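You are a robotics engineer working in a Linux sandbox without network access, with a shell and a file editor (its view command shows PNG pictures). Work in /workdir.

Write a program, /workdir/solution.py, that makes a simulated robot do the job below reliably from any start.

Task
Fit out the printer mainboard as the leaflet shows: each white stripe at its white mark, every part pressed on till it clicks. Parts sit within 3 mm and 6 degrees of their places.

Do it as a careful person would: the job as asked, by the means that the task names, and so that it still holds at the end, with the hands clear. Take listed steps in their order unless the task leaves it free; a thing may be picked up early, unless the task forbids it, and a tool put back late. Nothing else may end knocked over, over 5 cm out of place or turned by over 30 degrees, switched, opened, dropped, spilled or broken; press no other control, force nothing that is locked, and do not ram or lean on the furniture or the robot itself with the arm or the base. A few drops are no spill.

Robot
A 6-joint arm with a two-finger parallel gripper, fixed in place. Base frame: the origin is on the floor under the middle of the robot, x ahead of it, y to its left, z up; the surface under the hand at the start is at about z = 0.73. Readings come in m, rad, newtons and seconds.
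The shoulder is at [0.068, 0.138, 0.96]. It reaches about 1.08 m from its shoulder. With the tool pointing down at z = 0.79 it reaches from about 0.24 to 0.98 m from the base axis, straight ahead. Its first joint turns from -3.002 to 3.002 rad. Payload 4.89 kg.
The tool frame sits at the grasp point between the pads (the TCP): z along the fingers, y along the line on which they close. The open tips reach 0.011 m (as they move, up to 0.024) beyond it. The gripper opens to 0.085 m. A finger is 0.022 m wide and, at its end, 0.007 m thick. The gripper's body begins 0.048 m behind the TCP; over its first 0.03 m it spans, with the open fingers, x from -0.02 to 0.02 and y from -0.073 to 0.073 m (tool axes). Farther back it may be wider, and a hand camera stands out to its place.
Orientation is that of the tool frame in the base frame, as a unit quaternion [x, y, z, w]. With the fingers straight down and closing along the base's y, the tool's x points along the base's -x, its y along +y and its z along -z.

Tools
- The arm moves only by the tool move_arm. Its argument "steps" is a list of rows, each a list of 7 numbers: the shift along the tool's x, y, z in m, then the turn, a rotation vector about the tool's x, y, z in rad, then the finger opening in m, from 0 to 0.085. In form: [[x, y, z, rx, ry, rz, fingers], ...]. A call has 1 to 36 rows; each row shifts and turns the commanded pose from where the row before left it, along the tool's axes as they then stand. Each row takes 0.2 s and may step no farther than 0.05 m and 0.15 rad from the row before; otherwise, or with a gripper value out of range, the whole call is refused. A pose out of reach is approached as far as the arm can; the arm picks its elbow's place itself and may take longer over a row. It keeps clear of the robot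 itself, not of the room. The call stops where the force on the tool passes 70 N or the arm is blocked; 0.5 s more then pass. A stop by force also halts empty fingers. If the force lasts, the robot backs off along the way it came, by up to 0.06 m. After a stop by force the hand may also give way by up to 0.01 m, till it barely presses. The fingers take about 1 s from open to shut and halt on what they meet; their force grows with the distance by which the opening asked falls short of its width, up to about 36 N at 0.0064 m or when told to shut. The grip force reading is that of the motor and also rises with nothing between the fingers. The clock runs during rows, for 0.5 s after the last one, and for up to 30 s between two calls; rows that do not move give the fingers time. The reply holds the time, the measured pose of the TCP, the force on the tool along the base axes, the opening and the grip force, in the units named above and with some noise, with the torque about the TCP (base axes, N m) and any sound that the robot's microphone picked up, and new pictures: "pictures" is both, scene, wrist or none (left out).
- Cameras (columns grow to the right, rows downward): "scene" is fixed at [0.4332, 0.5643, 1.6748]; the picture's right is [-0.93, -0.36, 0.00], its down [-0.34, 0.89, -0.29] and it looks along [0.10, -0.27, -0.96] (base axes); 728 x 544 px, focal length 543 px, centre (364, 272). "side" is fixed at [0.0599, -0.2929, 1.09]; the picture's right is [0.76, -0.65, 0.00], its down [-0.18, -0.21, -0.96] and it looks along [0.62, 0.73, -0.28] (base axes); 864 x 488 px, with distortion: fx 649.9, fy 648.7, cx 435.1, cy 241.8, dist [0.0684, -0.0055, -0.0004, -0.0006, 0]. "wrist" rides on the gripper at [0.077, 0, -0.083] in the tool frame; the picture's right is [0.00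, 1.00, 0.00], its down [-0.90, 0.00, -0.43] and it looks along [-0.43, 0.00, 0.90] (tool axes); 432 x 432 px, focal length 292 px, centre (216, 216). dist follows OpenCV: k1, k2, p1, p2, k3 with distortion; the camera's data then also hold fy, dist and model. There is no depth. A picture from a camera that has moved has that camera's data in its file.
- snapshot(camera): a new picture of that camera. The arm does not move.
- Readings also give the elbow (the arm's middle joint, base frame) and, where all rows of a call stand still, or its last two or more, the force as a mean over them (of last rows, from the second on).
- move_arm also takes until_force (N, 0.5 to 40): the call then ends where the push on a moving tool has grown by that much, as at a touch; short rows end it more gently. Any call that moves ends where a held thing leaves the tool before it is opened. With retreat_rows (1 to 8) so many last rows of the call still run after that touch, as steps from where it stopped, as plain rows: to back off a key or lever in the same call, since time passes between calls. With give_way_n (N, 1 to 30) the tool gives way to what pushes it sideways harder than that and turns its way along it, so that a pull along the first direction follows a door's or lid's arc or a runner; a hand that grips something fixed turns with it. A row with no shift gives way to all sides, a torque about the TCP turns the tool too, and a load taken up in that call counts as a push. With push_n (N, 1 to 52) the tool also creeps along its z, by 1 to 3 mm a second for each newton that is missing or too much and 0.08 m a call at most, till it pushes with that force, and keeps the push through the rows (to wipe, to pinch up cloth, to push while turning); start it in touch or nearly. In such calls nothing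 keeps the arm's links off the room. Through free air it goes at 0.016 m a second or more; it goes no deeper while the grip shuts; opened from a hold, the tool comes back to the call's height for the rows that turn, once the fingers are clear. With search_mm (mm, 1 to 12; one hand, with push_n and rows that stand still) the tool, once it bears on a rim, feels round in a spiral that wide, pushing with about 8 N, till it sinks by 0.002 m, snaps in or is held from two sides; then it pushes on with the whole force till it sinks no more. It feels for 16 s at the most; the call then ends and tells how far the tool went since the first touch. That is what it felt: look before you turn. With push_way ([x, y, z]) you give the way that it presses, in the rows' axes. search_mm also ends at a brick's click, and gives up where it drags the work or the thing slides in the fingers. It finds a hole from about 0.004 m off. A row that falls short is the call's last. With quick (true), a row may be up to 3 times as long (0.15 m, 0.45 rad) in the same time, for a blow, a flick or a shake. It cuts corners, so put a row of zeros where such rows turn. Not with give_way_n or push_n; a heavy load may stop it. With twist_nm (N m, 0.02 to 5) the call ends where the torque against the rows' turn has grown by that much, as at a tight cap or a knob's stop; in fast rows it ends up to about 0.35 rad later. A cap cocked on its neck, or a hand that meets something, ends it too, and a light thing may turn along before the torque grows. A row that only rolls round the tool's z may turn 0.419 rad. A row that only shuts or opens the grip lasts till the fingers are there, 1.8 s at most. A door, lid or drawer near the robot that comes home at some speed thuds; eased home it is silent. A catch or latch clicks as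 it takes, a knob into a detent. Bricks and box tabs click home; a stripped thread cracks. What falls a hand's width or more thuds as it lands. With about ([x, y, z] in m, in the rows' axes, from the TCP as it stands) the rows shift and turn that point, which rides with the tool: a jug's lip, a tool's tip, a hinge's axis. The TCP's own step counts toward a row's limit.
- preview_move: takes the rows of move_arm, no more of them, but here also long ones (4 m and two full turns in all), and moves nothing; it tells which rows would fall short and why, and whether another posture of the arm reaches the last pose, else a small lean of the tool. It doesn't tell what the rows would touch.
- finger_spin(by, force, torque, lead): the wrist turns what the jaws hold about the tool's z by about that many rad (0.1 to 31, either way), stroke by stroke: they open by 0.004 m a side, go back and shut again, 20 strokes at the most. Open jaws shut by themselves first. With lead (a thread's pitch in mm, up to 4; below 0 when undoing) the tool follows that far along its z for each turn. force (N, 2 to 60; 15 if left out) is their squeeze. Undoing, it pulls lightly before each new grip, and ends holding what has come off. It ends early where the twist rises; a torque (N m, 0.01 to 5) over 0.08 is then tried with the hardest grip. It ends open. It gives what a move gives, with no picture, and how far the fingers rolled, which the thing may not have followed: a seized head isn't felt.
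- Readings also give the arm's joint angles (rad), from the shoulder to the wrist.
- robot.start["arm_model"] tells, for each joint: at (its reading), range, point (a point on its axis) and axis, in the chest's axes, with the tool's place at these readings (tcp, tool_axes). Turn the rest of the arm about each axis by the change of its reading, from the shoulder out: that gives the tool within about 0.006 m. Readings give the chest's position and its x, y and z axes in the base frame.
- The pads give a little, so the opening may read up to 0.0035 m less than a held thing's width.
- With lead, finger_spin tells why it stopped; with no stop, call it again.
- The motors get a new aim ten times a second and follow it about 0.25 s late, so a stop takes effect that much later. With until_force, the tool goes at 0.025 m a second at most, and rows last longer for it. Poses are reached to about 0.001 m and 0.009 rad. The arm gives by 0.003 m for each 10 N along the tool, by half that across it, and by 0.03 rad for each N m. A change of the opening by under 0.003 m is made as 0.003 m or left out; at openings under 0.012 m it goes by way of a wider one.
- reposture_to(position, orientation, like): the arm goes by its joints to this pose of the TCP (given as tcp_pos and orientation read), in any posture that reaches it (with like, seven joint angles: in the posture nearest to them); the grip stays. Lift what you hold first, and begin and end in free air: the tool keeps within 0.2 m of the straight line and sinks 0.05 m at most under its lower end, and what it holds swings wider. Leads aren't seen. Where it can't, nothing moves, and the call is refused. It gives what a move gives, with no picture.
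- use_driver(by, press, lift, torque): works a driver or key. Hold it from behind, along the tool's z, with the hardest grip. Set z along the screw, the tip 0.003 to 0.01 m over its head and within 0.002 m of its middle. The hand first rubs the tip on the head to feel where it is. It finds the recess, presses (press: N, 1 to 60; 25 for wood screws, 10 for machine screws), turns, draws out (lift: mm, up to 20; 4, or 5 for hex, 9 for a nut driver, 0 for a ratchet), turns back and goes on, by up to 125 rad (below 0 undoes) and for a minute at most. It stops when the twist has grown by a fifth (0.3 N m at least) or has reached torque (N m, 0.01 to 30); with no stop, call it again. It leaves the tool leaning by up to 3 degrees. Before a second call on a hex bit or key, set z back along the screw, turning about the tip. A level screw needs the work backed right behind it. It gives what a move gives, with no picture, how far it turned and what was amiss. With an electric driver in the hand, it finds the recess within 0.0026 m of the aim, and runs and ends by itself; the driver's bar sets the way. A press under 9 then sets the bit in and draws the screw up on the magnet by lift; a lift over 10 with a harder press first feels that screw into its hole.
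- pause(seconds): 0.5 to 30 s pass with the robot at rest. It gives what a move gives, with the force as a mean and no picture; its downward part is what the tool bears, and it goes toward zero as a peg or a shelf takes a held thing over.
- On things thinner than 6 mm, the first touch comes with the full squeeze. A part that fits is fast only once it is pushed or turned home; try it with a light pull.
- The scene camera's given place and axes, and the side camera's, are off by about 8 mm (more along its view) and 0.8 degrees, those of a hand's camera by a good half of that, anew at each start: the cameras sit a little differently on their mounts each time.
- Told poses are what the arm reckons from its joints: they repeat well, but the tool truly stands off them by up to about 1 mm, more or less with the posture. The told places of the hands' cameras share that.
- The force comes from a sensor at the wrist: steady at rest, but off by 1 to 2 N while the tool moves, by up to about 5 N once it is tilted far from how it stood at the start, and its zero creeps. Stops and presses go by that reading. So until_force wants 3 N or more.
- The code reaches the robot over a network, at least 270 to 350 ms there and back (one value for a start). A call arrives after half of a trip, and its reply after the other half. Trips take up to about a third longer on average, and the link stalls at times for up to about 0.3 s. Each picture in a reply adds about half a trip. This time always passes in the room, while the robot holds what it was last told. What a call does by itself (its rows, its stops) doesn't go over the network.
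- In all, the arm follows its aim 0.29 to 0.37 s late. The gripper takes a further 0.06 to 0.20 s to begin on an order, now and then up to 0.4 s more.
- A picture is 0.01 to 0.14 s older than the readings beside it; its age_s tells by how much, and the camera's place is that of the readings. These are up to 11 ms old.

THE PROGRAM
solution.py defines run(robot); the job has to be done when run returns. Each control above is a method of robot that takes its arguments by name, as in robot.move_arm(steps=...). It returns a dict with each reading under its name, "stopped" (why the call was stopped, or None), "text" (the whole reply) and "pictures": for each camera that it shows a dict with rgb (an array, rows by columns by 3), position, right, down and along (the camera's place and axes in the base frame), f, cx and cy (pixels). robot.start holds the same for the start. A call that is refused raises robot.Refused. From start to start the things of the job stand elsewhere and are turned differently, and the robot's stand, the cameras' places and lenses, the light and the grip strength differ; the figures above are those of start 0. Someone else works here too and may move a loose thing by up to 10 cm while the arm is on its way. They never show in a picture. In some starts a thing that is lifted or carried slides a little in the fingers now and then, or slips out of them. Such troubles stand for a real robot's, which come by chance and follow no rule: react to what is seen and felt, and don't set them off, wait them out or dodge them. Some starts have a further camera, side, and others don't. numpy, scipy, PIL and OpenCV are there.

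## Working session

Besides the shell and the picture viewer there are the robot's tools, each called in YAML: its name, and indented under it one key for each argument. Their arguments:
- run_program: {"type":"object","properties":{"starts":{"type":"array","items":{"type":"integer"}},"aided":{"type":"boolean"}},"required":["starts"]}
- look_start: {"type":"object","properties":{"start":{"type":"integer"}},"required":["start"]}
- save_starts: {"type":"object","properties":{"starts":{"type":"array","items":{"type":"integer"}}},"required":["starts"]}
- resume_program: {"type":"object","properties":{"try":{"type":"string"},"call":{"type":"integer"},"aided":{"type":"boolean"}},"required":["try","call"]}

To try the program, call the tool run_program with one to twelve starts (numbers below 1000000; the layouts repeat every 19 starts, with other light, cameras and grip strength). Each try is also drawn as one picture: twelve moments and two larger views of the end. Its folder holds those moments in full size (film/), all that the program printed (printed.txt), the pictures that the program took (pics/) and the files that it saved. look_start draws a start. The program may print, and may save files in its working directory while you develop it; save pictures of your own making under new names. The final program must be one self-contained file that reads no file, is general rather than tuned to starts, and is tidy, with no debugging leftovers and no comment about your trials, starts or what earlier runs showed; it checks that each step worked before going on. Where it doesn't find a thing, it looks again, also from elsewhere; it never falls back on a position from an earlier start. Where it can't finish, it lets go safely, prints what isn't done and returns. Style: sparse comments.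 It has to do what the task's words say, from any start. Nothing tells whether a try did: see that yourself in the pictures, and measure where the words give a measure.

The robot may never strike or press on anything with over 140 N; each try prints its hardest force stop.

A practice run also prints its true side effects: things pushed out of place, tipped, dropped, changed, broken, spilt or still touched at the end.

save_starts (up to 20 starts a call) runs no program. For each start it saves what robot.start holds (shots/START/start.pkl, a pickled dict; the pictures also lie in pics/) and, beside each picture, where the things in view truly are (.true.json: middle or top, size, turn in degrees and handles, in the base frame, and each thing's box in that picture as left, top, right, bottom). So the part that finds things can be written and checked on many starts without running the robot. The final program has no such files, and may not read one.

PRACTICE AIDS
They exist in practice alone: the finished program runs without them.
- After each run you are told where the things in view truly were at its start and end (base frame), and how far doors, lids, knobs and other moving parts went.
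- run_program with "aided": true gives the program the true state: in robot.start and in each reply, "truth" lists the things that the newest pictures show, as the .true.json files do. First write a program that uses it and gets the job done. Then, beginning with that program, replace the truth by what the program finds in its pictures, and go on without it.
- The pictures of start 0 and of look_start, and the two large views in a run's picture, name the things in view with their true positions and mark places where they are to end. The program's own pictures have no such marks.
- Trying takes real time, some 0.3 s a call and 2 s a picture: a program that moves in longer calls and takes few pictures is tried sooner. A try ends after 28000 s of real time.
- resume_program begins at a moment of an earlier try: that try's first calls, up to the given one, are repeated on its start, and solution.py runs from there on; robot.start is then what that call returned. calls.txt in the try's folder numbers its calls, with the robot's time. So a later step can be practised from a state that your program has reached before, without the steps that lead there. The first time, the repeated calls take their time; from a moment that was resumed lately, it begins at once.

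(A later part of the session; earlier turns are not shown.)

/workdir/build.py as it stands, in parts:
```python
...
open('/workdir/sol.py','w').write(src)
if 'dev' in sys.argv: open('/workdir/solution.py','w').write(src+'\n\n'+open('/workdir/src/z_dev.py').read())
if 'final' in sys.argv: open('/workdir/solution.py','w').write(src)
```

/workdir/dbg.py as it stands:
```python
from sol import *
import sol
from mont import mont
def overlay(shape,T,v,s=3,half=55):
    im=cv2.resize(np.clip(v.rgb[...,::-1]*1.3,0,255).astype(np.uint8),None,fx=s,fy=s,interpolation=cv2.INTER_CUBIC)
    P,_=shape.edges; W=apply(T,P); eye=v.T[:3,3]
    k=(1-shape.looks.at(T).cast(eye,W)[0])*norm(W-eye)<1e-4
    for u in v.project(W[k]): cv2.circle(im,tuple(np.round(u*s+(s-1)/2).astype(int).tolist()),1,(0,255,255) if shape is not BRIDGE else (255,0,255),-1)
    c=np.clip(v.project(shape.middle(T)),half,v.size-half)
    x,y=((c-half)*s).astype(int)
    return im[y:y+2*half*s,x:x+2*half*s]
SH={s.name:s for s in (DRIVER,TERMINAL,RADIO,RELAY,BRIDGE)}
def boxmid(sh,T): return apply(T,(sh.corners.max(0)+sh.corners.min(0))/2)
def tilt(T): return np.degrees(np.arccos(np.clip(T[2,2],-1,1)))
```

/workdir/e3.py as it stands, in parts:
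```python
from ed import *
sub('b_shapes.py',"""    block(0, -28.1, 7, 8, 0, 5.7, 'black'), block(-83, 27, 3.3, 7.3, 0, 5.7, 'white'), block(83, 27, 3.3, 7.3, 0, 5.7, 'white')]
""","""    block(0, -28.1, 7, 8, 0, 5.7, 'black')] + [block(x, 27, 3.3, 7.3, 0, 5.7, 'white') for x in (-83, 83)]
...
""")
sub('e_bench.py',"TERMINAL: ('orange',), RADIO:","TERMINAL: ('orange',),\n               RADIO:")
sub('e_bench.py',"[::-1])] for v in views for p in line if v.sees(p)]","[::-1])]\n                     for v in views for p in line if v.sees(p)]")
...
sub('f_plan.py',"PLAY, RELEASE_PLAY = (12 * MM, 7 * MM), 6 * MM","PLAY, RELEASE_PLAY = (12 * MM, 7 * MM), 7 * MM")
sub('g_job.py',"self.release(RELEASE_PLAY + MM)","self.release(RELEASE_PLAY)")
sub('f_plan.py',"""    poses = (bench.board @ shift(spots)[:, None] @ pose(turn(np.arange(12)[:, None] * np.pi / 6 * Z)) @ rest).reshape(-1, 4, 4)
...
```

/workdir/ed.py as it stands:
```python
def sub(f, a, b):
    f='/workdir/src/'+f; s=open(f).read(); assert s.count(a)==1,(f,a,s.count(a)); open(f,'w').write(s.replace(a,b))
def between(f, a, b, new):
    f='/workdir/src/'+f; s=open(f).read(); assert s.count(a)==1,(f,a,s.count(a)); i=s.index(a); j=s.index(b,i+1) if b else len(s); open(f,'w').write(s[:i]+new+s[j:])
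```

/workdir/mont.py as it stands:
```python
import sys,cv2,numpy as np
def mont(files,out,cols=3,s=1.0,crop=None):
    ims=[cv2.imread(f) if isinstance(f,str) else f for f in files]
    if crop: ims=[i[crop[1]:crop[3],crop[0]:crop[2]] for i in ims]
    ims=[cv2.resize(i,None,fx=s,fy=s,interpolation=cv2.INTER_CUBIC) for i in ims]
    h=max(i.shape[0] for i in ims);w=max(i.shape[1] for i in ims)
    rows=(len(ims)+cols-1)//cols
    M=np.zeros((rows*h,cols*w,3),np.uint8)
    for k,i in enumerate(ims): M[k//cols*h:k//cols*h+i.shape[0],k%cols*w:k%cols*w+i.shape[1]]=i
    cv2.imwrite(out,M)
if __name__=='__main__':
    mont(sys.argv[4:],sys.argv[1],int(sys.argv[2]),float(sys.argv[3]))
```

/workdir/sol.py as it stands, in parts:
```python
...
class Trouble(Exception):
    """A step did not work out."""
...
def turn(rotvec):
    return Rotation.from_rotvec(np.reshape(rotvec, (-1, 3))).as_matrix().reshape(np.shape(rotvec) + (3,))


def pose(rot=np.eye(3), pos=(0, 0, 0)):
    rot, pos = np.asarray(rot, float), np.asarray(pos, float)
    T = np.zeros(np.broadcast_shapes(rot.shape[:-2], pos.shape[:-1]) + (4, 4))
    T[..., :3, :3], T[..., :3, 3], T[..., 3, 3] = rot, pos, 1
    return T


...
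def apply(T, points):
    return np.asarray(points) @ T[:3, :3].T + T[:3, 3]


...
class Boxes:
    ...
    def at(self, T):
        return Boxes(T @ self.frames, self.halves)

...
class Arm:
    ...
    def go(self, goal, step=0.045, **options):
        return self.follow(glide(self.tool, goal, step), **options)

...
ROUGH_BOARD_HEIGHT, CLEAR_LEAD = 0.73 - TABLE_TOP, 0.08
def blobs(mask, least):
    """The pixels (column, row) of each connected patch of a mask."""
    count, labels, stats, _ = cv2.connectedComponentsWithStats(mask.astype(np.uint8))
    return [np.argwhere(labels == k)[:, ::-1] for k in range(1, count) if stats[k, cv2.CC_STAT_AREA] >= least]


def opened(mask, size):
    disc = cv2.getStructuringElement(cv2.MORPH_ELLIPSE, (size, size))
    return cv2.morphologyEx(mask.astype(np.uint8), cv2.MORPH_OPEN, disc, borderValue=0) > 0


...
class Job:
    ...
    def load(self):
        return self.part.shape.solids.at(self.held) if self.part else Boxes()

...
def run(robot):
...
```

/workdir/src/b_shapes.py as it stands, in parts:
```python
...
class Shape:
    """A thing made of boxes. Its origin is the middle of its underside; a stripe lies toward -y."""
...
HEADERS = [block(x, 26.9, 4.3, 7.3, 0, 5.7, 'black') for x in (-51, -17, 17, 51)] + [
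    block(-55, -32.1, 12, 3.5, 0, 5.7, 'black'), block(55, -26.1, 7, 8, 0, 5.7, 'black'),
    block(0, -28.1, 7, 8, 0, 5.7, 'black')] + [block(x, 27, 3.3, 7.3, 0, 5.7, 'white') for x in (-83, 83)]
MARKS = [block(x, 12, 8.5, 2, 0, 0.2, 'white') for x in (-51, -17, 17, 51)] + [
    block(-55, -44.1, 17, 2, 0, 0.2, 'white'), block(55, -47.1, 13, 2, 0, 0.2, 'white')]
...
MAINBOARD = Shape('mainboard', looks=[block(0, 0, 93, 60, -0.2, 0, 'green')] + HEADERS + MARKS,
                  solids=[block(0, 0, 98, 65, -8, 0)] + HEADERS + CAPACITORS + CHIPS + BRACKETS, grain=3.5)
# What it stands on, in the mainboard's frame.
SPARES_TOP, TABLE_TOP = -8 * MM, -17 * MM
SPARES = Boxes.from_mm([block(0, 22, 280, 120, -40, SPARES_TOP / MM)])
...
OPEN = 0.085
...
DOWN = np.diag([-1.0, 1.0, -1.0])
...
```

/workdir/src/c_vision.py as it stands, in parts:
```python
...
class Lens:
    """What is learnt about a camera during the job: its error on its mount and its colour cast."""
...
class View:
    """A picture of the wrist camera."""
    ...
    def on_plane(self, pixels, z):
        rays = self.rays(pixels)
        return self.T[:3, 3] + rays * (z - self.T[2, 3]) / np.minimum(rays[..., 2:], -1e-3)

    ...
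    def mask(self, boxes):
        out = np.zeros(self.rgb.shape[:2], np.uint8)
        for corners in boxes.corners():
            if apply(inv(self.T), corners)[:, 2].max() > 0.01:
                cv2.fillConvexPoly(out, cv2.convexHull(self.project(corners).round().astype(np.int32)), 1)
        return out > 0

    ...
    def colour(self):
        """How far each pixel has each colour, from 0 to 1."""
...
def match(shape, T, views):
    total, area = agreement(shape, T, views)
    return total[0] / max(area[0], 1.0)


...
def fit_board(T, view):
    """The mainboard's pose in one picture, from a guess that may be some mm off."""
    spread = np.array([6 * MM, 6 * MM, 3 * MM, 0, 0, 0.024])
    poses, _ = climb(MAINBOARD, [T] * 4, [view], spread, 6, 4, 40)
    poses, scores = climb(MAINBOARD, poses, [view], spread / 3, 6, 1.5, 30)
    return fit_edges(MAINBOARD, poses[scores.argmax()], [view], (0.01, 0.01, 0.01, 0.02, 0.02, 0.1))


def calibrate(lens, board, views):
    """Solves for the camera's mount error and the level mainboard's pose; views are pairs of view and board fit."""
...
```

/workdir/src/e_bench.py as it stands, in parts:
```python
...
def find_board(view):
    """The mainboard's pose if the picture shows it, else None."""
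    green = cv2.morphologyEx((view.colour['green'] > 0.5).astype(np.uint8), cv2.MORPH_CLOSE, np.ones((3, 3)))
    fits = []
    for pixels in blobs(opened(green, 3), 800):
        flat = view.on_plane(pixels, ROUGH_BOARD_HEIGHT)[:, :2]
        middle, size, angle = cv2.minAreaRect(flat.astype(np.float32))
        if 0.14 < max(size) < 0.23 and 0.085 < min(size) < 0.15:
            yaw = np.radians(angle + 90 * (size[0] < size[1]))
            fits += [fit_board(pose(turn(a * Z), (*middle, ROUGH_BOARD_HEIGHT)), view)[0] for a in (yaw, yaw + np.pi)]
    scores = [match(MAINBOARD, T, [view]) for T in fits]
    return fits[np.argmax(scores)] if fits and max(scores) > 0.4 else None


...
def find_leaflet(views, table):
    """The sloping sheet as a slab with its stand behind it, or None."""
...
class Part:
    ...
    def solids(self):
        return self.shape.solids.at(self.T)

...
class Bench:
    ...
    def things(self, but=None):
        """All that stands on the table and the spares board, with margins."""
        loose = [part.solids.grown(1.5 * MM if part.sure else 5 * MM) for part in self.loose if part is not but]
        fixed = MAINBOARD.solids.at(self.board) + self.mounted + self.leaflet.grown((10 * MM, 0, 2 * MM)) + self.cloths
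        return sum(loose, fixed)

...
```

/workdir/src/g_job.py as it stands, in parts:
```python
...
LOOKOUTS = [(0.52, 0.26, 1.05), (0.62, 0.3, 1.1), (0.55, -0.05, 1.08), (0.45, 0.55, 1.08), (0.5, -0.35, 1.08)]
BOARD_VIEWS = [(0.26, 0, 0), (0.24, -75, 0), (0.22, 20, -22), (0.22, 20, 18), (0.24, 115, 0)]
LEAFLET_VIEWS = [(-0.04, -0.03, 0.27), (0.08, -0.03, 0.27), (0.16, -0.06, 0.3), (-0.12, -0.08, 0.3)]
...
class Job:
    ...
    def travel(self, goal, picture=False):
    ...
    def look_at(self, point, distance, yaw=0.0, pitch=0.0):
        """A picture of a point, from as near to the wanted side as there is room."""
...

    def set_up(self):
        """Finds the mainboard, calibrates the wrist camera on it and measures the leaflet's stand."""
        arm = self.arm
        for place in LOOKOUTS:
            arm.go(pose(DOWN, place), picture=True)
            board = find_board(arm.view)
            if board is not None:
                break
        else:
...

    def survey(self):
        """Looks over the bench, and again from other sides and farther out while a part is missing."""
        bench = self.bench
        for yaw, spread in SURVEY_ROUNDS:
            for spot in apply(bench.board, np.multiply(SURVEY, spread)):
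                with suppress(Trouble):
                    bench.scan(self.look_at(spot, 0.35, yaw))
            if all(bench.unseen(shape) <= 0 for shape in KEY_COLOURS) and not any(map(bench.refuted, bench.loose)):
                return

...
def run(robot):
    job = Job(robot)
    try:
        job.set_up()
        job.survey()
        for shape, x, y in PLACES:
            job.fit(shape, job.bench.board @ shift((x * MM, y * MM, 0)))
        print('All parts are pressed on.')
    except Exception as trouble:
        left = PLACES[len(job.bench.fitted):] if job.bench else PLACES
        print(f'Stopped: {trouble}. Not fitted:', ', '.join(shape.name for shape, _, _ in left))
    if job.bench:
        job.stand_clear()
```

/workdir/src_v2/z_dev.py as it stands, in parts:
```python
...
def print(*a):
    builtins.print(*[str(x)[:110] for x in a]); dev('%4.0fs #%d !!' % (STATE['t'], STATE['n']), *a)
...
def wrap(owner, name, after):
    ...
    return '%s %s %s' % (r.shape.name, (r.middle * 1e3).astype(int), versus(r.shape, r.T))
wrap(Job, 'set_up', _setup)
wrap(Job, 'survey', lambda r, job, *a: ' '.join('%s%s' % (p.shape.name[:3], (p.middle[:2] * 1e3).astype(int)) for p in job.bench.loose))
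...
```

run_program:
  starts: [7016,20191,33454,48209,91377,150002,264913,377771,502846,648120,805555,999983]
  aided: false

```text
start 7016: the program ran to its end; ended at 787 s after 268 calls; force stops 0; side effects: none; picture: runs/011_start7016/film.png
truly, at the start (base frame, m): stepper driver middle [0.47, 0.569, 0.747], turned 14.0 degrees; stepper driver middle [0.6, 0.477, 0.747], turned 165.0 degrees; stepper driver middle [0.584, 0.596, 0.747], turned 37.0 degrees; stepper driver middle [0.643, 0.594, 0.747], turned 136.0 degrees; terminal block middle [0.467, 0.318, 0.748], turned 84.0 degrees; bed relay middle [0.67, 0.147, 0.75], turned 107.0 degrees; radio module middle [0.553, 0.162, 0.746], turned 162.0 degrees; fan bridge middle [0.679, 0.33, 0.759], turned -90.0 degrees
truly, at the end (base frame, m): stepper driver middle [0.59, 0.382, 0.757], turned -90.0 degrees; stepper driver middle [0.59, 0.314, 0.757], turned -89.0 degrees; stepper driver middle [0.59, 0.348, 0.757], turned -90.0 degrees; stepper driver middle [0.59, 0.28, 0.757], turned -90.0 degrees; terminal block middle [0.531, 0.386, 0.757], turned -90.0 degrees; bed relay middle [0.535, 0.331, 0.758], turned 90.0 degrees; radio module middle [0.537, 0.276, 0.754], turned -90.0 degrees; fan bridge middle [0.59, 0.331, 0.768], turned -90.0 degrees; printer mainboard middle [0.563, 0.331, 0.747], turned -90.0 degrees; printer spares board middle [0.585, 0.33, 0.737], turned -90.0 degrees; mainboard leaflet middle [0.849, 0.226, 0.863], turned -82.0 degrees
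Looking again: the stepper driver may have been moved
Looking again: the stepper driver may have been moved
All parts are pressed on.

start 20191: the program ran to its end; ended at 789 s after 261 calls; force stops 0; side effects: none; picture: runs/011_start20191/film.png
truly, at the start (base frame, m): stepper driver middle [0.595, 0.392, 0.74], turned 123.0 degrees; stepper driver middle [0.819, 0.518, 0.747], turned -125.0 degrees; stepper driver middle [0.66, 0.459, 0.747], turned 21.0 degrees; stepper driver middle [0.629, 0.537, 0.747], turned 12.0 degrees; terminal block middle [0.733, 0.452, 0.748], turned 9.0 degrees; bed relay middle [0.848, 0.16, 0.75], turned 116.0 degrees; radio module middle [0.616, 0.147, 0.746], turned 150.0 degrees; fan bridge middle [0.829, 0.33, 0.759], turned -90.0 degrees; yellow bench cloth middle [0.806, -0.133, 0.749], its own corners [[0.742, -0.066, 0.739], [0.791, -0.137, 0.73], [0.779, -0.179, 0.742], [0.86, -0.062, 0.731]], 25% lying open
truly, at the end (base frame, m): stepper driver middle [0.741, 0.28, 0.757], turned -89.0 degrees; stepper driver middle [0.741, 0.314, 0.757], turned -90.0 degrees; stepper driver middle [0.741, 0.382, 0.757], turned -90.0 degrees; stepper driver middle [0.741, 0.348, 0.757], turned -90.0 degrees; terminal block middle [0.682, 0.386, 0.757], turned -90.0 degrees; bed relay middle [0.686, 0.331, 0.758], turned 90.0 degrees; radio module middle [0.688, 0.276, 0.754], turned -90.0 degrees; fan bridge middle [0.741, 0.331, 0.768], turned -90.0 degrees; printer mainboard middle [0.714, 0.331, 0.747], turned -90.0 degrees; printer spares board middle [0.735, 0.33, 0.737], turned -90.0 degrees; mainboard leaflet middle [1.036, 0.293, 0.863], turned -87.0 degrees
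Looking again: the fan bridge may have been moved
All parts are pressed on.

start 33454: the program ran to its end; ended at 955 s after 321 calls; force stops 0; side effects: none; picture: runs/011_start33454/film.png
truly, at the start (base frame, m): stepper driver middle [0.677, 0.568, 0.747], turned -76.0 degrees; stepper driver middle [0.789, 0.525, 0.747], turned 116.0 degrees; stepper driver middle [0.673, 0.47, 0.747], turned -8.0 degrees; stepper driver middle [0.839, 0.595, 0.747], turned -36.0 degrees; terminal block middle [0.596, 0.542, 0.738], turned -108.0 degrees; bed relay middle [0.838, 0.131, 0.75], turned 16.0 degrees; radio module middle [0.689, 0.146, 0.746], turned 149.0 degrees; fan bridge middle [0.853, 0.366, 0.759], turned 95.0 degrees
truly, at the end (base frame, m): stepper driver middle [0.74, 0.348, 0.757], turned -90.0 degrees; stepper driver middle [0.74, 0.314, 0.757], turned -90.0 degrees; stepper driver middle [0.74, 0.382, 0.757], turned -90.0 degrees; stepper driver middle [0.74, 0.28, 0.757], turned -90.0 degrees; terminal block middle [0.681, 0.386, 0.757], turned -90.0 degrees; bed relay middle [0.685, 0.331, 0.758], turned 90.0 degrees; radio module middle [0.687, 0.276, 0.754], turned -90.0 degrees; fan bridge middle [0.74, 0.331, 0.768], turned 90.0 degrees; printer mainboard middle [0.713, 0.331, 0.747], turned -90.0 degrees; printer spares board middle [0.735, 0.33, 0.737], turned -90.0 degrees; mainboard leaflet middle [1.024, 0.342, 0.863], turned -91.0 degrees
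Looking again: stopped in row 4: the held thing left the tool; the commanded pose is now the measured one
Looking again: stopped in row 5: the held thing left the tool; the commanded pose is now the measured one
Looking again: stopped in row 3: the held thing left the tool; the commanded pose is now the measured one
Looking again: stopped in row 4: the held thing left the tool; the commanded pose is now the measured one
All parts are pressed on.

start 48209: the program ran to its end; ended at 791 s after 265 calls; force stops 0; side effects: none; picture: runs/011_start48209/film.png
truly, at the start (base frame, m): stepper driver middle [0.661, 0.395, 0.747], turned 177.0 degrees; stepper driver middle [0.842, 0.439, 0.747], turned -25.0 degrees; stepper driver middle [0.602, 0.458, 0.742], turned -158.0 degrees; stepper driver middle [0.8, 0.495, 0.747], turned -179.0 degrees; terminal block middle [0.681, 0.466, 0.748], turned 103.0 degrees; bed relay middle [0.747, 0.095, 0.75], turned -28.0 degrees; radio module middle [0.621, 0.049, 0.746], turned -177.0 degrees; fan bridge middle [0.746, 0.022, 0.759], turned 165.0 degrees
truly, at the end (base frame, m): stepper driver middle [0.741, 0.179, 0.757], turned -90.0 degrees; stepper driver middle [0.741, 0.281, 0.757], turned -90.0 degrees; stepper driver middle [0.741, 0.213, 0.757], turned -90.0 degrees; stepper driver middle [0.741, 0.247, 0.757], turned -90.0 degrees; terminal block middle [0.682, 0.286, 0.757], turned -90.0 degrees; bed relay middle [0.686, 0.231, 0.758], turned -90.0 degrees; radio module middle [0.688, 0.175, 0.754], turned -90.0 degrees; fan bridge middle [0.741, 0.23, 0.768], turned 90.0 degrees; printer mainboard middle [0.714, 0.23, 0.747], turned -90.0 degrees; printer spares board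 middle [0.735, 0.23, 0.737], turned -90.0 degrees; mainboard leaflet middle [1.008, 0.307, 0.863], turned -99.0 degrees
Looking again: stopped in row 3: the held thing left the tool; the commanded pose is now the measured one
Looking again: stopped in row 1: the held thing left the tool; the commanded pose is now the measured one
All parts are pressed on.

start 91377: the program ran to its end; ended at 884 s after 303 calls; force stops 0; side effects: none; picture: runs/011_start91377/film.png
truly, at the start (base frame, m): stepper driver middle [0.661, 0.395, 0.747], turned 177.0 degrees; stepper driver middle [0.842, 0.439, 0.747], turned -25.0 degrees; stepper driver middle [0.602, 0.458, 0.742], turned -158.0 degrees; stepper driver middle [0.8, 0.495, 0.747], turned -179.0 degrees; terminal block middle [0.681, 0.466, 0.748], turned 103.0 degrees; bed relay middle [0.747, 0.095, 0.75], turned -28.0 degrees; radio module middle [0.621, 0.049, 0.746], turned -177.0 degrees; fan bridge middle [0.746, 0.022, 0.759], turned 165.0 degrees; printer mainboard middle [0.713, 0.23, 0.747], turned -90.0 degrees; printer spares board middle [0.735, 0.23, 0.737], turned -90.0 degrees
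truly, at the end (base frame, m): stepper driver middle [0.74, 0.213, 0.757], turned -90.0 degrees; stepper driver middle [0.74, 0.281, 0.757], turned -90.0 degrees; stepper driver middle [0.741, 0.179, 0.757], turned -90.0 degrees; stepper driver middle [0.74, 0.247, 0.757], turned -90.0 degrees; terminal block middle [0.681, 0.285, 0.757], turned -90.0 degrees; bed relay middle [0.685, 0.23, 0.758], turned -90.0 degrees; radio module middle [0.688, 0.175, 0.754], turned -90.0 degrees; fan bridge middle [0.74, 0.23, 0.768], turned 90.0 degrees; printer mainboard middle [0.713, 0.23, 0.747], turned -90.0 degrees; printer spares board middle [0.735, 0.23, 0.737], turned -90.0 degrees; mainboard leaflet middle [1.008, 0.307, 0.863], turned -99.0 degrees
Looking again: stopped in row 4: the held thing left the tool; the commanded pose is now the measured one
Looking again: the stepper driver is not where it was seen
All parts are pressed on.

start 150002: the program ran to its end; ended at 1002 s after 349 calls; force stops 0; side effects: none; picture: runs/011_start150002/film.png
truly, at the start (base frame, m): stepper driver middle [0.535, 0.41, 0.747], turned -20.0 degrees; stepper driver middle [0.765, 0.145, 0.742], turned 0.0 degrees; stepper driver middle [0.524, 0.579, 0.74], turned 101.0 degrees; stepper driver middle [0.543, 0.119, 0.747], turned -4.0 degrees; terminal block middle [0.569, 0.583, 0.738], turned -156.0 degrees; bed relay middle [0.646, 0.141, 0.75], turned -168.0 degrees; radio module middle [0.55, 0.006, 0.746], turned -117.0 degrees; fan bridge middle [0.774, 0.296, 0.747], turned -90.0 degrees
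truly, at the end (base frame, m): stepper driver middle [0.64, 0.331, 0.757], turned -90.0 degrees; stepper driver middle [0.64, 0.263, 0.757], turned -89.0 degrees; stepper driver middle [0.64, 0.229, 0.757], turned -90.0 degrees; stepper driver middle [0.64, 0.297, 0.757], turned -90.0 degrees; terminal block middle [0.581, 0.335, 0.757], turned -89.0 degrees; bed relay middle [0.585, 0.28, 0.759], turned -89.0 degrees; radio module middle [0.587, 0.225, 0.754], turned -90.0 degrees; fan bridge middle [0.64, 0.28, 0.768], turned -90.0 degrees; printer mainboard middle [0.613, 0.28, 0.747], turned -90.0 degrees; printer spares board middle [0.635, 0.28, 0.737], turned -90.0 degrees; mainboard leaflet middle [0.903, 0.311, 0.863], turned -92.0 degrees
Looking again: stopped in row 4: the held thing left the tool; the commanded pose is now the measured one
Looking again: stopped in row 18: the held thing left the tool; the commanded pose is now the measured one
Looking again: stopped in row 14: the held thing left the tool; the commanded pose is now the measured one
All parts are pressed on.

start 264913: the program ran to its end; ended at 818 s after 272 calls; force stops 0; side effects: none; picture: runs/011_start264913/film.png
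truly, at the start (base frame, m): stepper driver middle [0.563, 0.509, 0.747], turned -14.0 degrees; stepper driver middle [0.643, 0.401, 0.747], turned 92.0 degrees; stepper driver middle [0.707, 0.521, 0.742], turned 90.0 degrees; stepper driver middle [0.589, 0.418, 0.747], turned -142.0 degrees; terminal block middle [0.594, 0.458, 0.748], turned -178.0 degrees; bed relay middle [0.66, 0.077, 0.75], turned -86.0 degrees; radio module middle [0.547, -0.033, 0.746], turned -32.0 degrees; fan bridge middle [0.729, 0.23, 0.759], turned -90.0 degrees
truly, at the end (base frame, m): stepper driver middle [0.64, 0.282, 0.757], turned -90.0 degrees; stepper driver middle [0.64, 0.248, 0.757], turned -90.0 degrees; stepper driver middle [0.64, 0.18, 0.757], turned -90.0 degrees; stepper driver middle [0.64, 0.214, 0.757], turned -90.0 degrees; terminal block middle [0.581, 0.285, 0.757], turned -90.0 degrees; bed relay middle [0.585, 0.23, 0.758], turned -90.0 degrees; radio module middle [0.587, 0.175, 0.754], turned -90.0 degrees; fan bridge middle [0.64, 0.231, 0.768], turned -90.0 degrees; printer mainboard middle [0.613, 0.23, 0.747], turned -90.0 degrees; printer spares board middle [0.635, 0.23, 0.737], turned -90.0 degrees; mainboard leaflet middle [0.912, 0.289, 0.863], turned -94.0 degrees
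Looking again: the radio module met something over its place
All parts are pressed on.

start 377771: the program ran to its end; ended at 805 s after 263 calls; force stops 0; side effects: none; picture: runs/011_start377771/film.png
truly, at the start (base frame, m): stepper driver middle [0.595, 0.392, 0.74], turned 123.0 degrees; stepper driver middle [0.819, 0.518, 0.747], turned -125.0 degrees; stepper driver middle [0.66, 0.459, 0.747], turned 21.0 degrees; stepper driver middle [0.629, 0.537, 0.747], turned 12.0 degrees; terminal block middle [0.733, 0.452, 0.748], turned 9.0 degrees; bed relay middle [0.848, 0.16, 0.75], turned 116.0 degrees; radio module middle [0.616, 0.147, 0.746], turned 150.0 degrees; fan bridge middle [0.829, 0.33, 0.759], turned -90.0 degrees; printer mainboard middle [0.713, 0.33, 0.747], turned -90.0 degrees; printer spares board middle [0.735, 0.33, 0.737], turned -90.0 degrees
truly, at the end (base frame, m): stepper driver middle [0.741, 0.279, 0.757], turned -90.0 degrees; stepper driver middle [0.74, 0.313, 0.757], turned -90.0 degrees; stepper driver middle [0.74, 0.381, 0.757], turned -90.0 degrees; stepper driver middle [0.74, 0.347, 0.757], turned -90.0 degrees; terminal block middle [0.681, 0.385, 0.757], turned -90.0 degrees; bed relay middle [0.685, 0.33, 0.758], turned 90.0 degrees; radio module middle [0.688, 0.275, 0.754], turned -90.0 degrees; fan bridge middle [0.74, 0.33, 0.768], turned -90.0 degrees; printer mainboard middle [0.713, 0.33, 0.747], turned -90.0 degrees; printer spares board middle [0.735, 0.33, 0.737], turned -90.0 degrees; mainboard leaflet middle [1.036, 0.293, 0.863], turned -87.0 degrees
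All parts are pressed on.

start 502846: the program ran to its end; ended at 55 s after 12 calls; force stops 0; side effects: none; picture: runs/011_start502846/film.png
truly, at the start (base frame, m): stepper driver middle [0.483, 0.607, 0.747], turned 150.0 degrees; stepper driver middle [0.682, 0.502, 0.747], turned -25.0 degrees; stepper driver middle [0.527, 0.454, 0.747], turned -58.0 degrees; stepper driver middle [0.561, 0.189, 0.747], turned 135.0 degrees; terminal block middle [0.492, 0.496, 0.748], turned 149.0 degrees; bed relay middle [0.651, 0.133, 0.75], turned 164.0 degrees; radio module middle [0.46, 0.371, 0.744], turned 177.0 degrees; fan bridge middle [0.679, 0.33, 0.759], turned -90.0 degrees
truly, at the end (base frame, m): stepper driver middle [0.483, 0.607, 0.747], turned 150.0 degrees; stepper driver middle [0.682, 0.502, 0.747], turned -25.0 degrees; stepper driver middle [0.527, 0.454, 0.747], turned -58.0 degrees; stepper driver middle [0.561, 0.189, 0.747], turned 135.0 degrees; terminal block middle [0.492, 0.496, 0.748], turned 149.0 degrees; bed relay middle [0.651, 0.133, 0.75], turned 164.0 degrees; radio module middle [0.46, 0.371, 0.744], turned 177.0 degrees; fan bridge middle [0.679, 0.33, 0.759], turned -90.0 degrees; printer mainboard middle [0.563, 0.33, 0.747], turned -90.0 degrees; printer spares board middle [0.585, 0.33, 0.737], turned -90.0 degrees
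Stopped: the camera could not be calibrated on the mainboard. Not fitted: stepper driver, stepper driver, stepper driver, stepper driver, terminal block, radio module, bed relay, fan bridge

start 648120: the program ran to its end; ended at 852 s after 281 calls; force stops 0; side effects: none; picture: runs/011_start648120/film.png
truly, at the start (base frame, m): stepper driver middle [0.483, 0.607, 0.747], turned 150.0 degrees; stepper driver middle [0.682, 0.502, 0.747], turned -25.0 degrees; stepper driver middle [0.527, 0.454, 0.747], turned -58.0 degrees; stepper driver middle [0.561, 0.189, 0.747], turned 135.0 degrees; terminal block middle [0.492, 0.496, 0.748], turned 149.0 degrees; bed relay middle [0.651, 0.133, 0.75], turned 164.0 degrees; radio module middle [0.46, 0.371, 0.744], turned 177.0 degrees; fan bridge middle [0.679, 0.33, 0.759], turned -90.0 degrees; printer mainboard middle [0.563, 0.33, 0.747], turned -90.0 degrees; printer spares board middle [0.585, 0.33, 0.737], turned -90.0 degrees
truly, at the end (base frame, m): stepper driver middle [0.59, 0.348, 0.757], turned -90.0 degrees; stepper driver middle [0.59, 0.382, 0.757], turned -90.0 degrees; stepper driver middle [0.59, 0.314, 0.757], turned -90.0 degrees; stepper driver middle [0.59, 0.28, 0.757], turned -90.0 degrees; terminal block middle [0.531, 0.386, 0.757], turned -90.0 degrees; bed relay middle [0.535, 0.331, 0.759], turned 90.0 degrees; radio module middle [0.537, 0.276, 0.754], turned -90.0 degrees; fan bridge middle [0.59, 0.331, 0.768], turned -90.0 degrees; printer mainboard middle [0.563, 0.331, 0.747], turned -90.0 degrees; printer spares board middle [0.585, 0.33, 0.737], turned -90.0 degrees; mainboard leaflet middle [0.874, 0.376, 0.863], turned -91.0 degrees
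Looking again: the stepper driver may have been moved
Looking again: the stepper driver may have been moved
Looking again: stopped in row 6: the held thing left the tool; the commanded pose is now the measured one
All parts are pressed on.

start 805555: the program ran to its end; ended at 1048 s after 337 calls; force stops 0; side effects: none; picture: runs/011_start805555/film.png
truly, at the start (base frame, m): stepper driver middle [0.521, 0.529, 0.747], turned -104.0 degrees; stepper driver middle [0.699, 0.427, 0.747], turned 4.0 degrees; stepper driver middle [0.471, 0.542, 0.747], turned -163.0 degrees; stepper driver middle [0.448, 0.259, 0.74], turned 178.0 degrees; terminal block middle [0.644, 0.555, 0.748], turned 58.0 degrees; bed relay middle [0.648, 0.408, 0.75], turned 44.0 degrees; radio module middle [0.545, 0.086, 0.746], turned -34.0 degrees; fan bridge middle [0.679, 0.28, 0.759], turned -90.0 degrees; yellow bench cloth middle [0.656, -0.183, 0.749], its own corners [[0.592, -0.116, 0.739], [0.641, -0.187, 0.73], [0.629, -0.229, 0.742], [0.71, -0.112, 0.731]], 25% lying open; printer mainboard middle [0.563, 0.28, 0.747], turned -90.0 degrees; printer spares board middle [0.585, 0.28, 0.737], turned -90.0 degrees; mainboard leaflet middle [0.828, 0.233, 0.863], turned -88.0 degrees
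truly, at the end (base frame, m): stepper driver middle [0.591, 0.263, 0.757], turned -90.0 degrees; stepper driver middle [0.591, 0.331, 0.757], turned -90.0 degrees; stepper driver middle [0.591, 0.297, 0.757], turned -90.0 degrees; stepper driver middle [0.591, 0.229, 0.757], turned -90.0 degrees; terminal block middle [0.532, 0.335, 0.757], turned -90.0 degrees; bed relay middle [0.536, 0.28, 0.758], turned 90.0 degrees; radio module middle [0.538, 0.225, 0.754], turned -90.0 degrees; fan bridge middle [0.591, 0.28, 0.768], turned -90.0 degrees; printer mainboard middle [0.564, 0.28, 0.747], turned -90.0 degrees; printer spares board middle [0.585, 0.28, 0.737], turned -90.0 degrees; mainboard leaflet middle [0.828, 0.233, 0.863], turned -88.0 degrees
Looking again: stopped in row 10: the held thing left the tool; the commanded pose is now the measured one
Looking again: stopped in row 4: the held thing left the tool; the commanded pose is now the measured one
Looking again: stopped in row 2: the held thing left the tool; the commanded pose is now the measured one
Looking again: the stepper driver is not where it was seen
Looking again: the stepper driver may have been moved
All parts are pressed on.

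start 999983: the program ran to its end; ended at 849 s after 270 calls; force stops 0; side effects: none; picture: runs/011_start999983/film.png
truly, at the start (base frame, m): stepper driver middle [0.595, 0.392, 0.74], turned 123.0 degrees; stepper driver middle [0.819, 0.518, 0.747], turned -125.0 degrees; stepper driver middle [0.66, 0.459, 0.747], turned 21.0 degrees; stepper driver middle [0.629, 0.537, 0.747], turned 12.0 degrees; terminal block middle [0.733, 0.452, 0.748], turned 9.0 degrees; bed relay middle [0.848, 0.16, 0.75], turned 116.0 degrees; radio module middle [0.616, 0.147, 0.746], turned 150.0 degrees; fan bridge middle [0.829, 0.33, 0.759], turned -90.0 degrees; printer mainboard middle [0.713, 0.33, 0.747], turned -90.0 degrees; printer spares board middle [0.735, 0.33, 0.737], turned -90.0 degrees; yellow bench cloth middle [0.806, -0.133, 0.749], its own corners [[0.742, -0.066, 0.739], [0.791, -0.137, 0.73], [0.779, -0.179, 0.742], [0.86, -0.062, 0.731]], 25% lying open
truly, at the end (base frame, m): stepper driver middle [0.741, 0.279, 0.757], turned -90.0 degrees; stepper driver middle [0.74, 0.313, 0.757], turned -90.0 degrees; stepper driver middle [0.74, 0.381, 0.757], turned -90.0 degrees; stepper driver middle [0.74, 0.347, 0.757], turned -90.0 degrees; terminal block middle [0.681, 0.385, 0.757], turned -90.0 degrees; bed relay middle [0.685, 0.33, 0.758], turned 90.0 degrees; radio module middle [0.688, 0.275, 0.754], turned -90.0 degrees; fan bridge middle [0.74, 0.33, 0.768], turned -90.0 degrees; printer mainboard middle [0.713, 0.33, 0.747], turned -90.0 degrees; printer spares board middle [0.735, 0.33, 0.737], turned -90.0 degrees; mainboard leaflet middle [1.036, 0.293, 0.863], turned -87.0 degrees
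Looking again: the radio module may have been moved
Looking again: the radio module is not where it was seen
All parts are pressed on.
```

```bash
cd /workdir && ls runs/011_start502846/pics | tr '\n' ' '; cat runs/011_start502846/pics/001_wrist.json; python3 - <<'E'
from mont import mont
import cv2,glob
fs=sorted(glob.glob('/workdir/runs/011_start502846/pics/*_wrist.png'))
mont(fs[1:7],'/workdir/m.png',3,1.2)
E
```

```text
000_scene.json 000_scene.png 000_side.json 000_side.png 000_wrist.json 000_wrist.png 001_wrist.json 001_wrist.png 002_wrist.json 002_wrist.png 004_wrist.json 004_wrist.png 005_wrist.json 005_wrist.png 007_wrist.json 007_wrist.png 008_wrist.json 008_wrist.png 010_wrist.json 010_wrist.png 012_wrist.json 012_wrist.png 013_wrist.json 013_wrist.png 015_wrist.json 015_wrist.png 016_wrist.json 016_wrist.png 018_wrist.json 018_wrist.png {"position": [0.4437, 0.2606, 1.1311], "right": [0.0014, 1.0, 0.0007], "down": [0.9022, -0.0015, 0.4312], "along": [0.4312, 0.0001, -0.9022], "f": 291.9, "cx": 216.0, "cy": 216.0, "age_s": 0.102}
```

View /workdir/m.png

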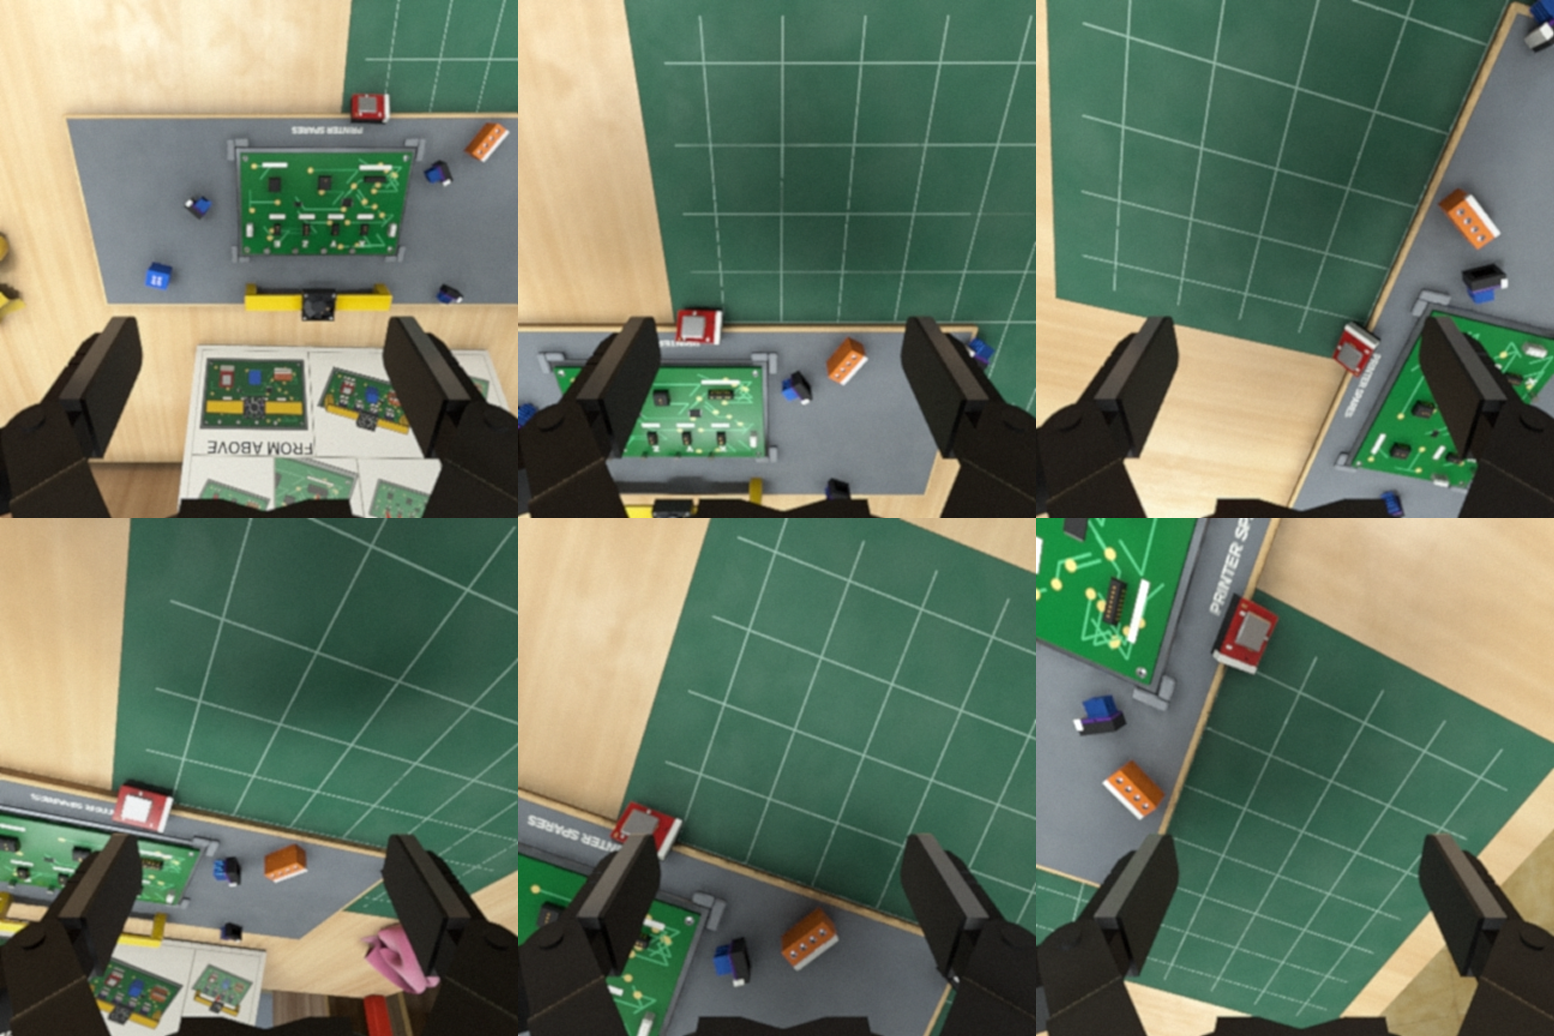

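```bash
cd /workdir && cat > pv.py <<'E'
from dbg import *
import json,glob,os,pickle
np.set_printoptions(precision=1,suppress=True,linewidth=220)
def view(f,lens=None,opening=OPEN):
    d=json.load(open(f[:-4]+'.json')); d['rgb']=cv2.imread(f)[...,::-1]
    return View(d,lens or Lens(),opening)
def wrists(run): return sorted(glob.glob(f'/workdir/runs/{run}/pics/*_wrist.png'))
RUNS=sorted(os.path.basename(p) for p in glob.glob('/workdir/runs/0*') if os.path.basename(p)[:3]>='007')
E
cat > t_board.py <<'E'
from pv import *
from multiprocessing import Pool
FIT=Shape('fittings',looks=HEADERS+MARKS,solids=HEADERS,grain=2.5)
def one(run):
    v=view(wrists(run)[1])
    green = cv2.morphologyEx((v.colour['green'] > 0.5).astype(np.uint8), cv2.MORPH_CLOSE, np.ones((3, 3)))
    out=[]
    for pixels in blobs(opened(green, 3), 800):
        flat = v.on_plane(pixels, ROUGH_BOARD_HEIGHT)[:, :2]
        middle, size, angle = cv2.minAreaRect(flat.astype(np.float32))
        if 0.14 < max(size) < 0.23 and 0.085 < min(size) < 0.15:
            yaw = np.radians(angle + 90 * (size[0] < size[1]))
            for a in (yaw,yaw+np.pi):
                T,s=fit_board(pose(turn(a * Z), (*middle, ROUGH_BOARD_HEIGHT)), v)
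                out.append('(%d,%d y%d m%.2f s%.2f f%.2f)'%(T[0,3]*1e3,T[1,3]*1e3,np.degrees(np.arctan2(T[1,0],T[0,0])),match(MAINBOARD,T,[v]),s,match(FIT,T,[v])))
    return run[9:]+' '+' '.join(sorted(out,key=lambda s:-float(s.split(' m')[1][:4])))
if __name__=='__main__':
    for l in Pool(2).map(one,[r for r in RUNS if r>='009' and wrists(r)]): print(l)
E
python3 t_board.py
```

```text
100 (566,334 y-89 m0.83 s0.77 f0.36) (407,437 y-90 m0.74 s0.35 f-0.92) (406,433 y89 m0.72 s0.28 f-0.96) (566,334 y90 m0.64 s0.44 f-0.78) (1118,124 y170 m0.00 s0.00 f0.00) (1118,124 y-9 m0.00 s0.00 f0.00) (1104,467 y73 m0.00 s0.00 f0.00) (1104,467 y-106 m0.00 s0.00 f0.00)
101 (714,227 y-90 m0.82 s0.70 f-0.10) (714,227 y90 m0.70 s0.45 f-0.82) (978,200 y-102 m0.08 s0.19 f-0.65) (1004,192 y76 m0.06 s0.18 f-0.19)
102 (615,233 y-89 m0.82 s0.71 f0.26) (614,232 y91 m0.64 s0.41 f-0.78)
103 (669,281 y-89 m0.83 s0.75 f0.17) (666,283 y90 m0.65 s0.43 f-0.82) (951,71 y91 m-0.01 s0.33 f-0.67) (955,42 y-81 m-0.03 s0.22 f-0.35)
104 (615,324 y-89 m0.80 s0.71 f0.29) (432,424 y89 m0.73 s0.26 f-0.88) (433,424 y-89 m0.72 s0.22 f-0.92) (615,324 y90 m0.61 s0.40 f-0.80)
105 (565,180 y-90 m0.81 s0.81 f0.29) (565,180 y89 m0.62 s0.46 f-0.79)
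106 (564,325 y-90 m0.84 s0.83 f0.45) (388,429 y-90 m0.82 s0.21 f-0.92) (388,428 y89 m0.79 s0.20 f-0.92) (564,325 y89 m0.65 s0.45 f-0.73) (1112,339 y176 m0.00 s0.00 f0.00) (1112,344 y-5 m0.00 s0.00 f0.00)
107 (566,281 y-90 m0.82 s0.76 f0.55) (406,388 y-90 m0.75 s0.34 f-0.87) (405,392 y89 m0.74 s0.14 f-0.93) (565,281 y89 m0.62 s0.40 f-0.76) (1070,102 y158 m-0.02 s0.56 f0.02) (1063,105 y-20 m-0.02 s0.49 f-0.00) (1105,316 y67 m0.00 s0.00 f0.00) (1105,316 y-112 m0.00 s0.00 f0.00) (1109,478 y70 m0.00 s0.00 f0.00) (1109,478 y-109 m0.00 s0.00 f0.00)
108 (711,330 y-90 m0.79 s0.72 f0.14) (708,331 y89 m0.60 s0.44 f-0.85) (1095,327 y68 m0.00 s0.00 f0.00) (1095,327 y-111 m0.00 s0.00 f0.00) (1025,137 y90 m-0.12 s0.42 f0.00) (1013,137 y-89 m-0.12 s0.38 f-0.05)
109 (710,328 y-90 m0.82 s0.71 f0.17) (707,329 y90 m0.62 s0.43 f-0.83) (1041,227 y83 m-0.02 s0.21 f0.00) (1051,232 y-89 m0.00 s0.18 f0.00)
110 (616,230 y-89 m0.87 s0.81 f0.28) (616,230 y90 m0.67 s0.42 f-0.80)
111 (611,279 y-90 m0.83 s0.79 f0.43) (611,278 y90 m0.65 s0.42 f-0.74)
112 (608,324 y-90 m0.82 s0.76 f0.42) (434,425 y89 m0.78 s0.17 f-0.94) (426,427 y-90 m0.77 s0.18 f-0.93) (608,325 y90 m0.62 s0.42 f-0.78)
113 (559,383 y-90 m0.86 s0.82 f0.39) (559,383 y89 m0.64 s0.43 f-0.76) (1105,508 y9 m0.00 s0.00 f0.00) (1105,508 y-170 m0.00 s0.00 f0.00)
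114 (610,279 y-90 m0.83 s0.74 f0.29) (608,280 y90 m0.63 s0.39 f-0.81)
115 (613,230 y-89 m0.79 s0.76 f0.31) (613,230 y90 m0.60 s0.41 f-0.81) (1125,92 y164 m0.00 s0.00 f0.00) (1125,92 y-15 m0.00 s0.00 f0.00)
116 (568,381 y-90 m0.84 s0.77 f0.32) (568,380 y89 m0.63 s0.44 f-0.76)
117 (562,179 y-89 m0.83 s0.85 f0.31) (562,179 y90 m0.61 s0.45 f-0.79) (1116,-19 y160 m0.00 s0.00 f0.00) (1116,-19 y-19 m0.00 s0.00 f0.00)
118 (561,233 y-89 m0.83 s0.81 f0.37) (561,233 y90 m0.64 s0.44 f-0.78) (1121,40 y162 m0.00 s0.00 f0.00) (1121,40 y-17 m0.00 s0.00 f0.00)
119 (559,330 y-89 m0.82 s0.74 f0.42) (399,433 y-89 m0.78 s0.38 f-0.87) (399,431 y90 m0.73 s0.27 f-0.95) (559,331 y90 m0.62 s0.41 f-0.75) (1122,119 y170 m0.00 s0.00 f0.00) (1122,119 y-9 m0.00 s0.00 f0.00) (1103,464 y73 m0.00 s0.00 f0.00) (1103,464 y-106 m0.00 s0.00 f0.00)
120 (715,227 y-90 m0.83 s0.70 f-0.17) (715,227 y90 m0.68 s0.44 f-0.78) (1005,197 y81 m0.05 s0.16 f-0.01) (1017,191 y-97 m0.01 s0.16 f-0.48)
121 (619,225 y-89 m0.84 s0.75 f0.30) (618,224 y91 m0.66 s0.42 f-0.76)
122 (663,277 y-89 m0.79 s0.70 f0.16) (660,278 y89 m0.60 s0.41 f-0.84) (1012,63 y-82 m0.27 s0.19 f-0.00) (1017,71 y104 m0.25 s0.28 f-0.00)
123 (618,331 y-89 m0.83 s0.74 f0.40) (433,432 y90 m0.79 s0.29 f-0.82) (433,429 y-89 m0.77 s0.22 f-0.91) (617,332 y90 m0.59 s0.39 f-0.79)
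150002 (610,277 y-89 m0.82 s0.73 f0.32) (610,277 y90 m0.63 s0.40 f-0.77)
20191 (707,328 y-89 m0.80 s0.65 f0.15) (706,329 y90 m0.64 s0.43 f-0.84) (1098,325 y69 m0.00 s0.00 f0.00) (1098,325 y-110 m0.00 s0.00 f0.00) (1031,135 y91 m-0.16 s0.46 f0.00) (1012,135 y-88 m-0.17 s0.38 f-0.00)
264913 (623,230 y-89 m0.80 s0.73 f0.35) (622,230 y90 m0.62 s0.40 f-0.77)
33454 (710,329 y-90 m0.79 s0.66 f0.10) (708,330 y89 m0.61 s0.42 f-0.84) (1032,225 y77 m-0.00 s0.23 f0.00) (1035,227 y-98 m-0.01 s0.18 f0.00)
377771 (714,332 y-90 m0.84 s0.72 f-0.03) (711,333 y89 m0.69 s0.39 f-0.81)
48209 (708,231 y-89 m0.84 s0.78 f0.13) (708,231 y90 m0.67 s0.45 f-0.83) (1029,191 y-100 m0.01 s0.21 f-0.06) (1015,199 y83 m0.00 s0.16 f0.00)
502846 (394,440 y-97 m0.80 s0.10 f-0.90) (562,332 y-90 m0.80 s0.74 f0.48) (394,438 y82 m0.76 s0.11 f-0.91) (562,333 y89 m0.60 s0.40 f-0.75)
648120 (569,330 y-89 m0.82 s0.75 f0.45) (391,427 y90 m0.81 s0.31 f-0.83) (401,435 y-97 m0.78 s0.10 f-0.94) (569,330 y90 m0.61 s0.40 f-0.76)
7016 (564,329 y-90 m0.79 s0.77 f0.42) (405,433 y-90 m0.72 s0.39 f-0.81) (405,433 y90 m0.67 s0.28 f-0.85) (564,329 y89 m0.58 s0.39 f-0.76) (1118,114 y169 m0.00 s0.00 f0.00) (1118,114 y-10 m0.00 s0.00 f0.00) (1099,459 y72 m0.00 s0.00 f0.00) (1099,459 y-107 m0.00 s0.00 f0.00)
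805555 (564,280 y-90 m0.88 s0.82 f0.63) (403,392 y-90 m0.80 s0.17 f-0.84) (403,385 y89 m0.74 s0.26 f-0.83) (564,280 y90 m0.65 s0.42 f-0.73) (1051,106 y-21 m0.22 s0.46 f0.08) (1056,112 y163 m0.18 s0.36 f0.71) (1107,478 y66 m0.00 s0.00 f0.00) (1107,478 y-113 m0.00 s0.00 f0.00)
91377 (711,228 y-89 m0.85 s0.73 f0.04) (711,228 y90 m0.68 s0.45 f-0.82) (1017,196 y82 m0.02 s0.22 f0.00) (1031,190 y-97 m-0.00 s0.17 f0.00)
999983 (709,326 y-90 m0.82 s0.67 f0.16) (706,327 y89 m0.66 s0.44 f-0.82) (1065,151 y91 m0.00 s0.00 f0.00) (1065,146 y-86 m0.00 s0.00 f0.00) (1097,322 y70 m0.00 s0.00 f0.00) (1097,322 y-109 m0.00 s0.00 f0.00)
```

```bash
cd /workdir && cat > e4.py <<'E'
from ed import *
sub('b_shapes.py',"# What it stands on, in the mainboard's frame.","FITTINGS = Shape('headers and marks', looks=HEADERS + MARKS, solids=HEADERS, grain=2.5)\n# What the mainboard stands on, in its frame.")
sub('e_bench.py','''"""The mainboard's pose if the picture shows it, else None."""''','''"""The mainboard's pose if the picture shows it, else None. Headers and marks tell it from other green things."""''')
sub('e_bench.py',"""            fits += [fit_board(pose(turn(a * Z), (*middle, ROUGH_BOARD_HEIGHT)), view)[0] for a in (yaw, yaw + np.pi)]
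    scores = [match(MAINBOARD, T, [view]) for T in fits]
    return fits[np.argmax(scores)] if fits and max(scores) > 0.4 else None
""","""            fits += [fit_board(pose(turn(a * Z), (*middle, ROUGH_BOARD_HEIGHT)), view) for a in (yaw, yaw + np.pi)]
    rated = [(support + match(FITTINGS, T, [view]), T) for T, support in fits if match(MAINBOARD, T, [view]) > 0.5]
    score, T = max(rated, key=lambda pair: pair[0], default=(0, None))
    return T if score > 0 else None
""")
between('g_job.py',"    def set_up(self):","    def survey(",'''    def calibrate_on(self, board):
        """Calibrates the wrist camera on the mainboard. Returns whether enough close looks bore the board out."""
        arm, fits = self.arm, []
        self.bench = Bench(board)
        around = arm.view.mask(SPARES.at(board)) & ~arm.view.mask(MAINBOARD.solids.at(board)) & ~arm.view.hidden
        grey = np.median(arm.view.rgb[around], 0)
        arm.lens.cast = grey / grey.mean()
        for distance, yaw, pitch in BOARD_VIEWS:
            view = self.look_at(board[:3, 3], distance, *np.radians((yaw, pitch)))
            T, support = fit_board(fits[0][1] if fits else board, view)
            if support > 0.4:
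                fits.append((view, T))
            if len(fits) == 5:
                self.bench.board = calibrate(arm.lens, fits[0][1], fits)
                return True
        return False

    def locate_board(self):
        for place in LOOKOUTS:
            self.arm.go(pose(DOWN, place), picture=True)
            board = find_board(self.arm.view)
            if board is not None and self.calibrate_on(board):
                return
        raise Trouble('the mainboard was not found')

    def locate_leaflet(self):
        """Measures the leaflet's stand, to keep clear of it."""
        board, views = self.bench.board, []
        for place in LEAFLET_VIEWS:
            views.append(self.travel(pose(turn(-0.4 * Y) @ DOWN, apply(board, place)), picture=True))
            if len(views) > 1 and (leaflet := find_leaflet(views, board[2, 3] + TABLE_TOP)):
                self.bench.leaflet = leaflet
                return
        raise Trouble('the leaflet could not be made out')

''')
sub('g_job.py',"BOARD_VIEWS = [(0.26, 0, 0), (0.24, -75, 0), (0.22, 20, -22), (0.22, 20, 18), (0.24, 115, 0)]",
 "BOARD_VIEWS = [(0.26, 0, 0), (0.24, -75, 0), (0.22, 20, -22), (0.22, 20, 18), (0.24, 115, 0),\n               (0.23, 65, 0), (0.22, -30, -15), (0.22, -35, 10), (0.2, 0, 0)]")
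sub('g_job.py',"        job.set_up()\n","        job.locate_board()\n        job.locate_leaflet()\n")
sub('z_dev.py',"wrap(Job, 'set_up', _setup)","wrap(Job, 'locate_leaflet', _setup)")
E
python3 e4.py && python3 build.py && ls runs/011_start264913/pics | grep wrist.png | tail -32 | tr '\n' ' ' | sed 's/_wrist.png//g'; python3 - <<'E'
import sys; sys.path.insert(0,'/workdir')
from pv import *
fs=wrists('011_start264913')[-27:-15]
ims=[]
for f in fs:
    im=cv2.imread(f); cv2.putText(im,f[-13:-10],(5,20),0,0.7,(0,0,255),2); ims.append(im)
mont(ims,'/workdir/m.png',4,0.8)
E
```

```text
224 228 237 238 239 240 242 245 250 255 256 257 258 261 264 268 277 278 279 280 282 285 290 298 299 300 301 304 307 311 319 320 
```

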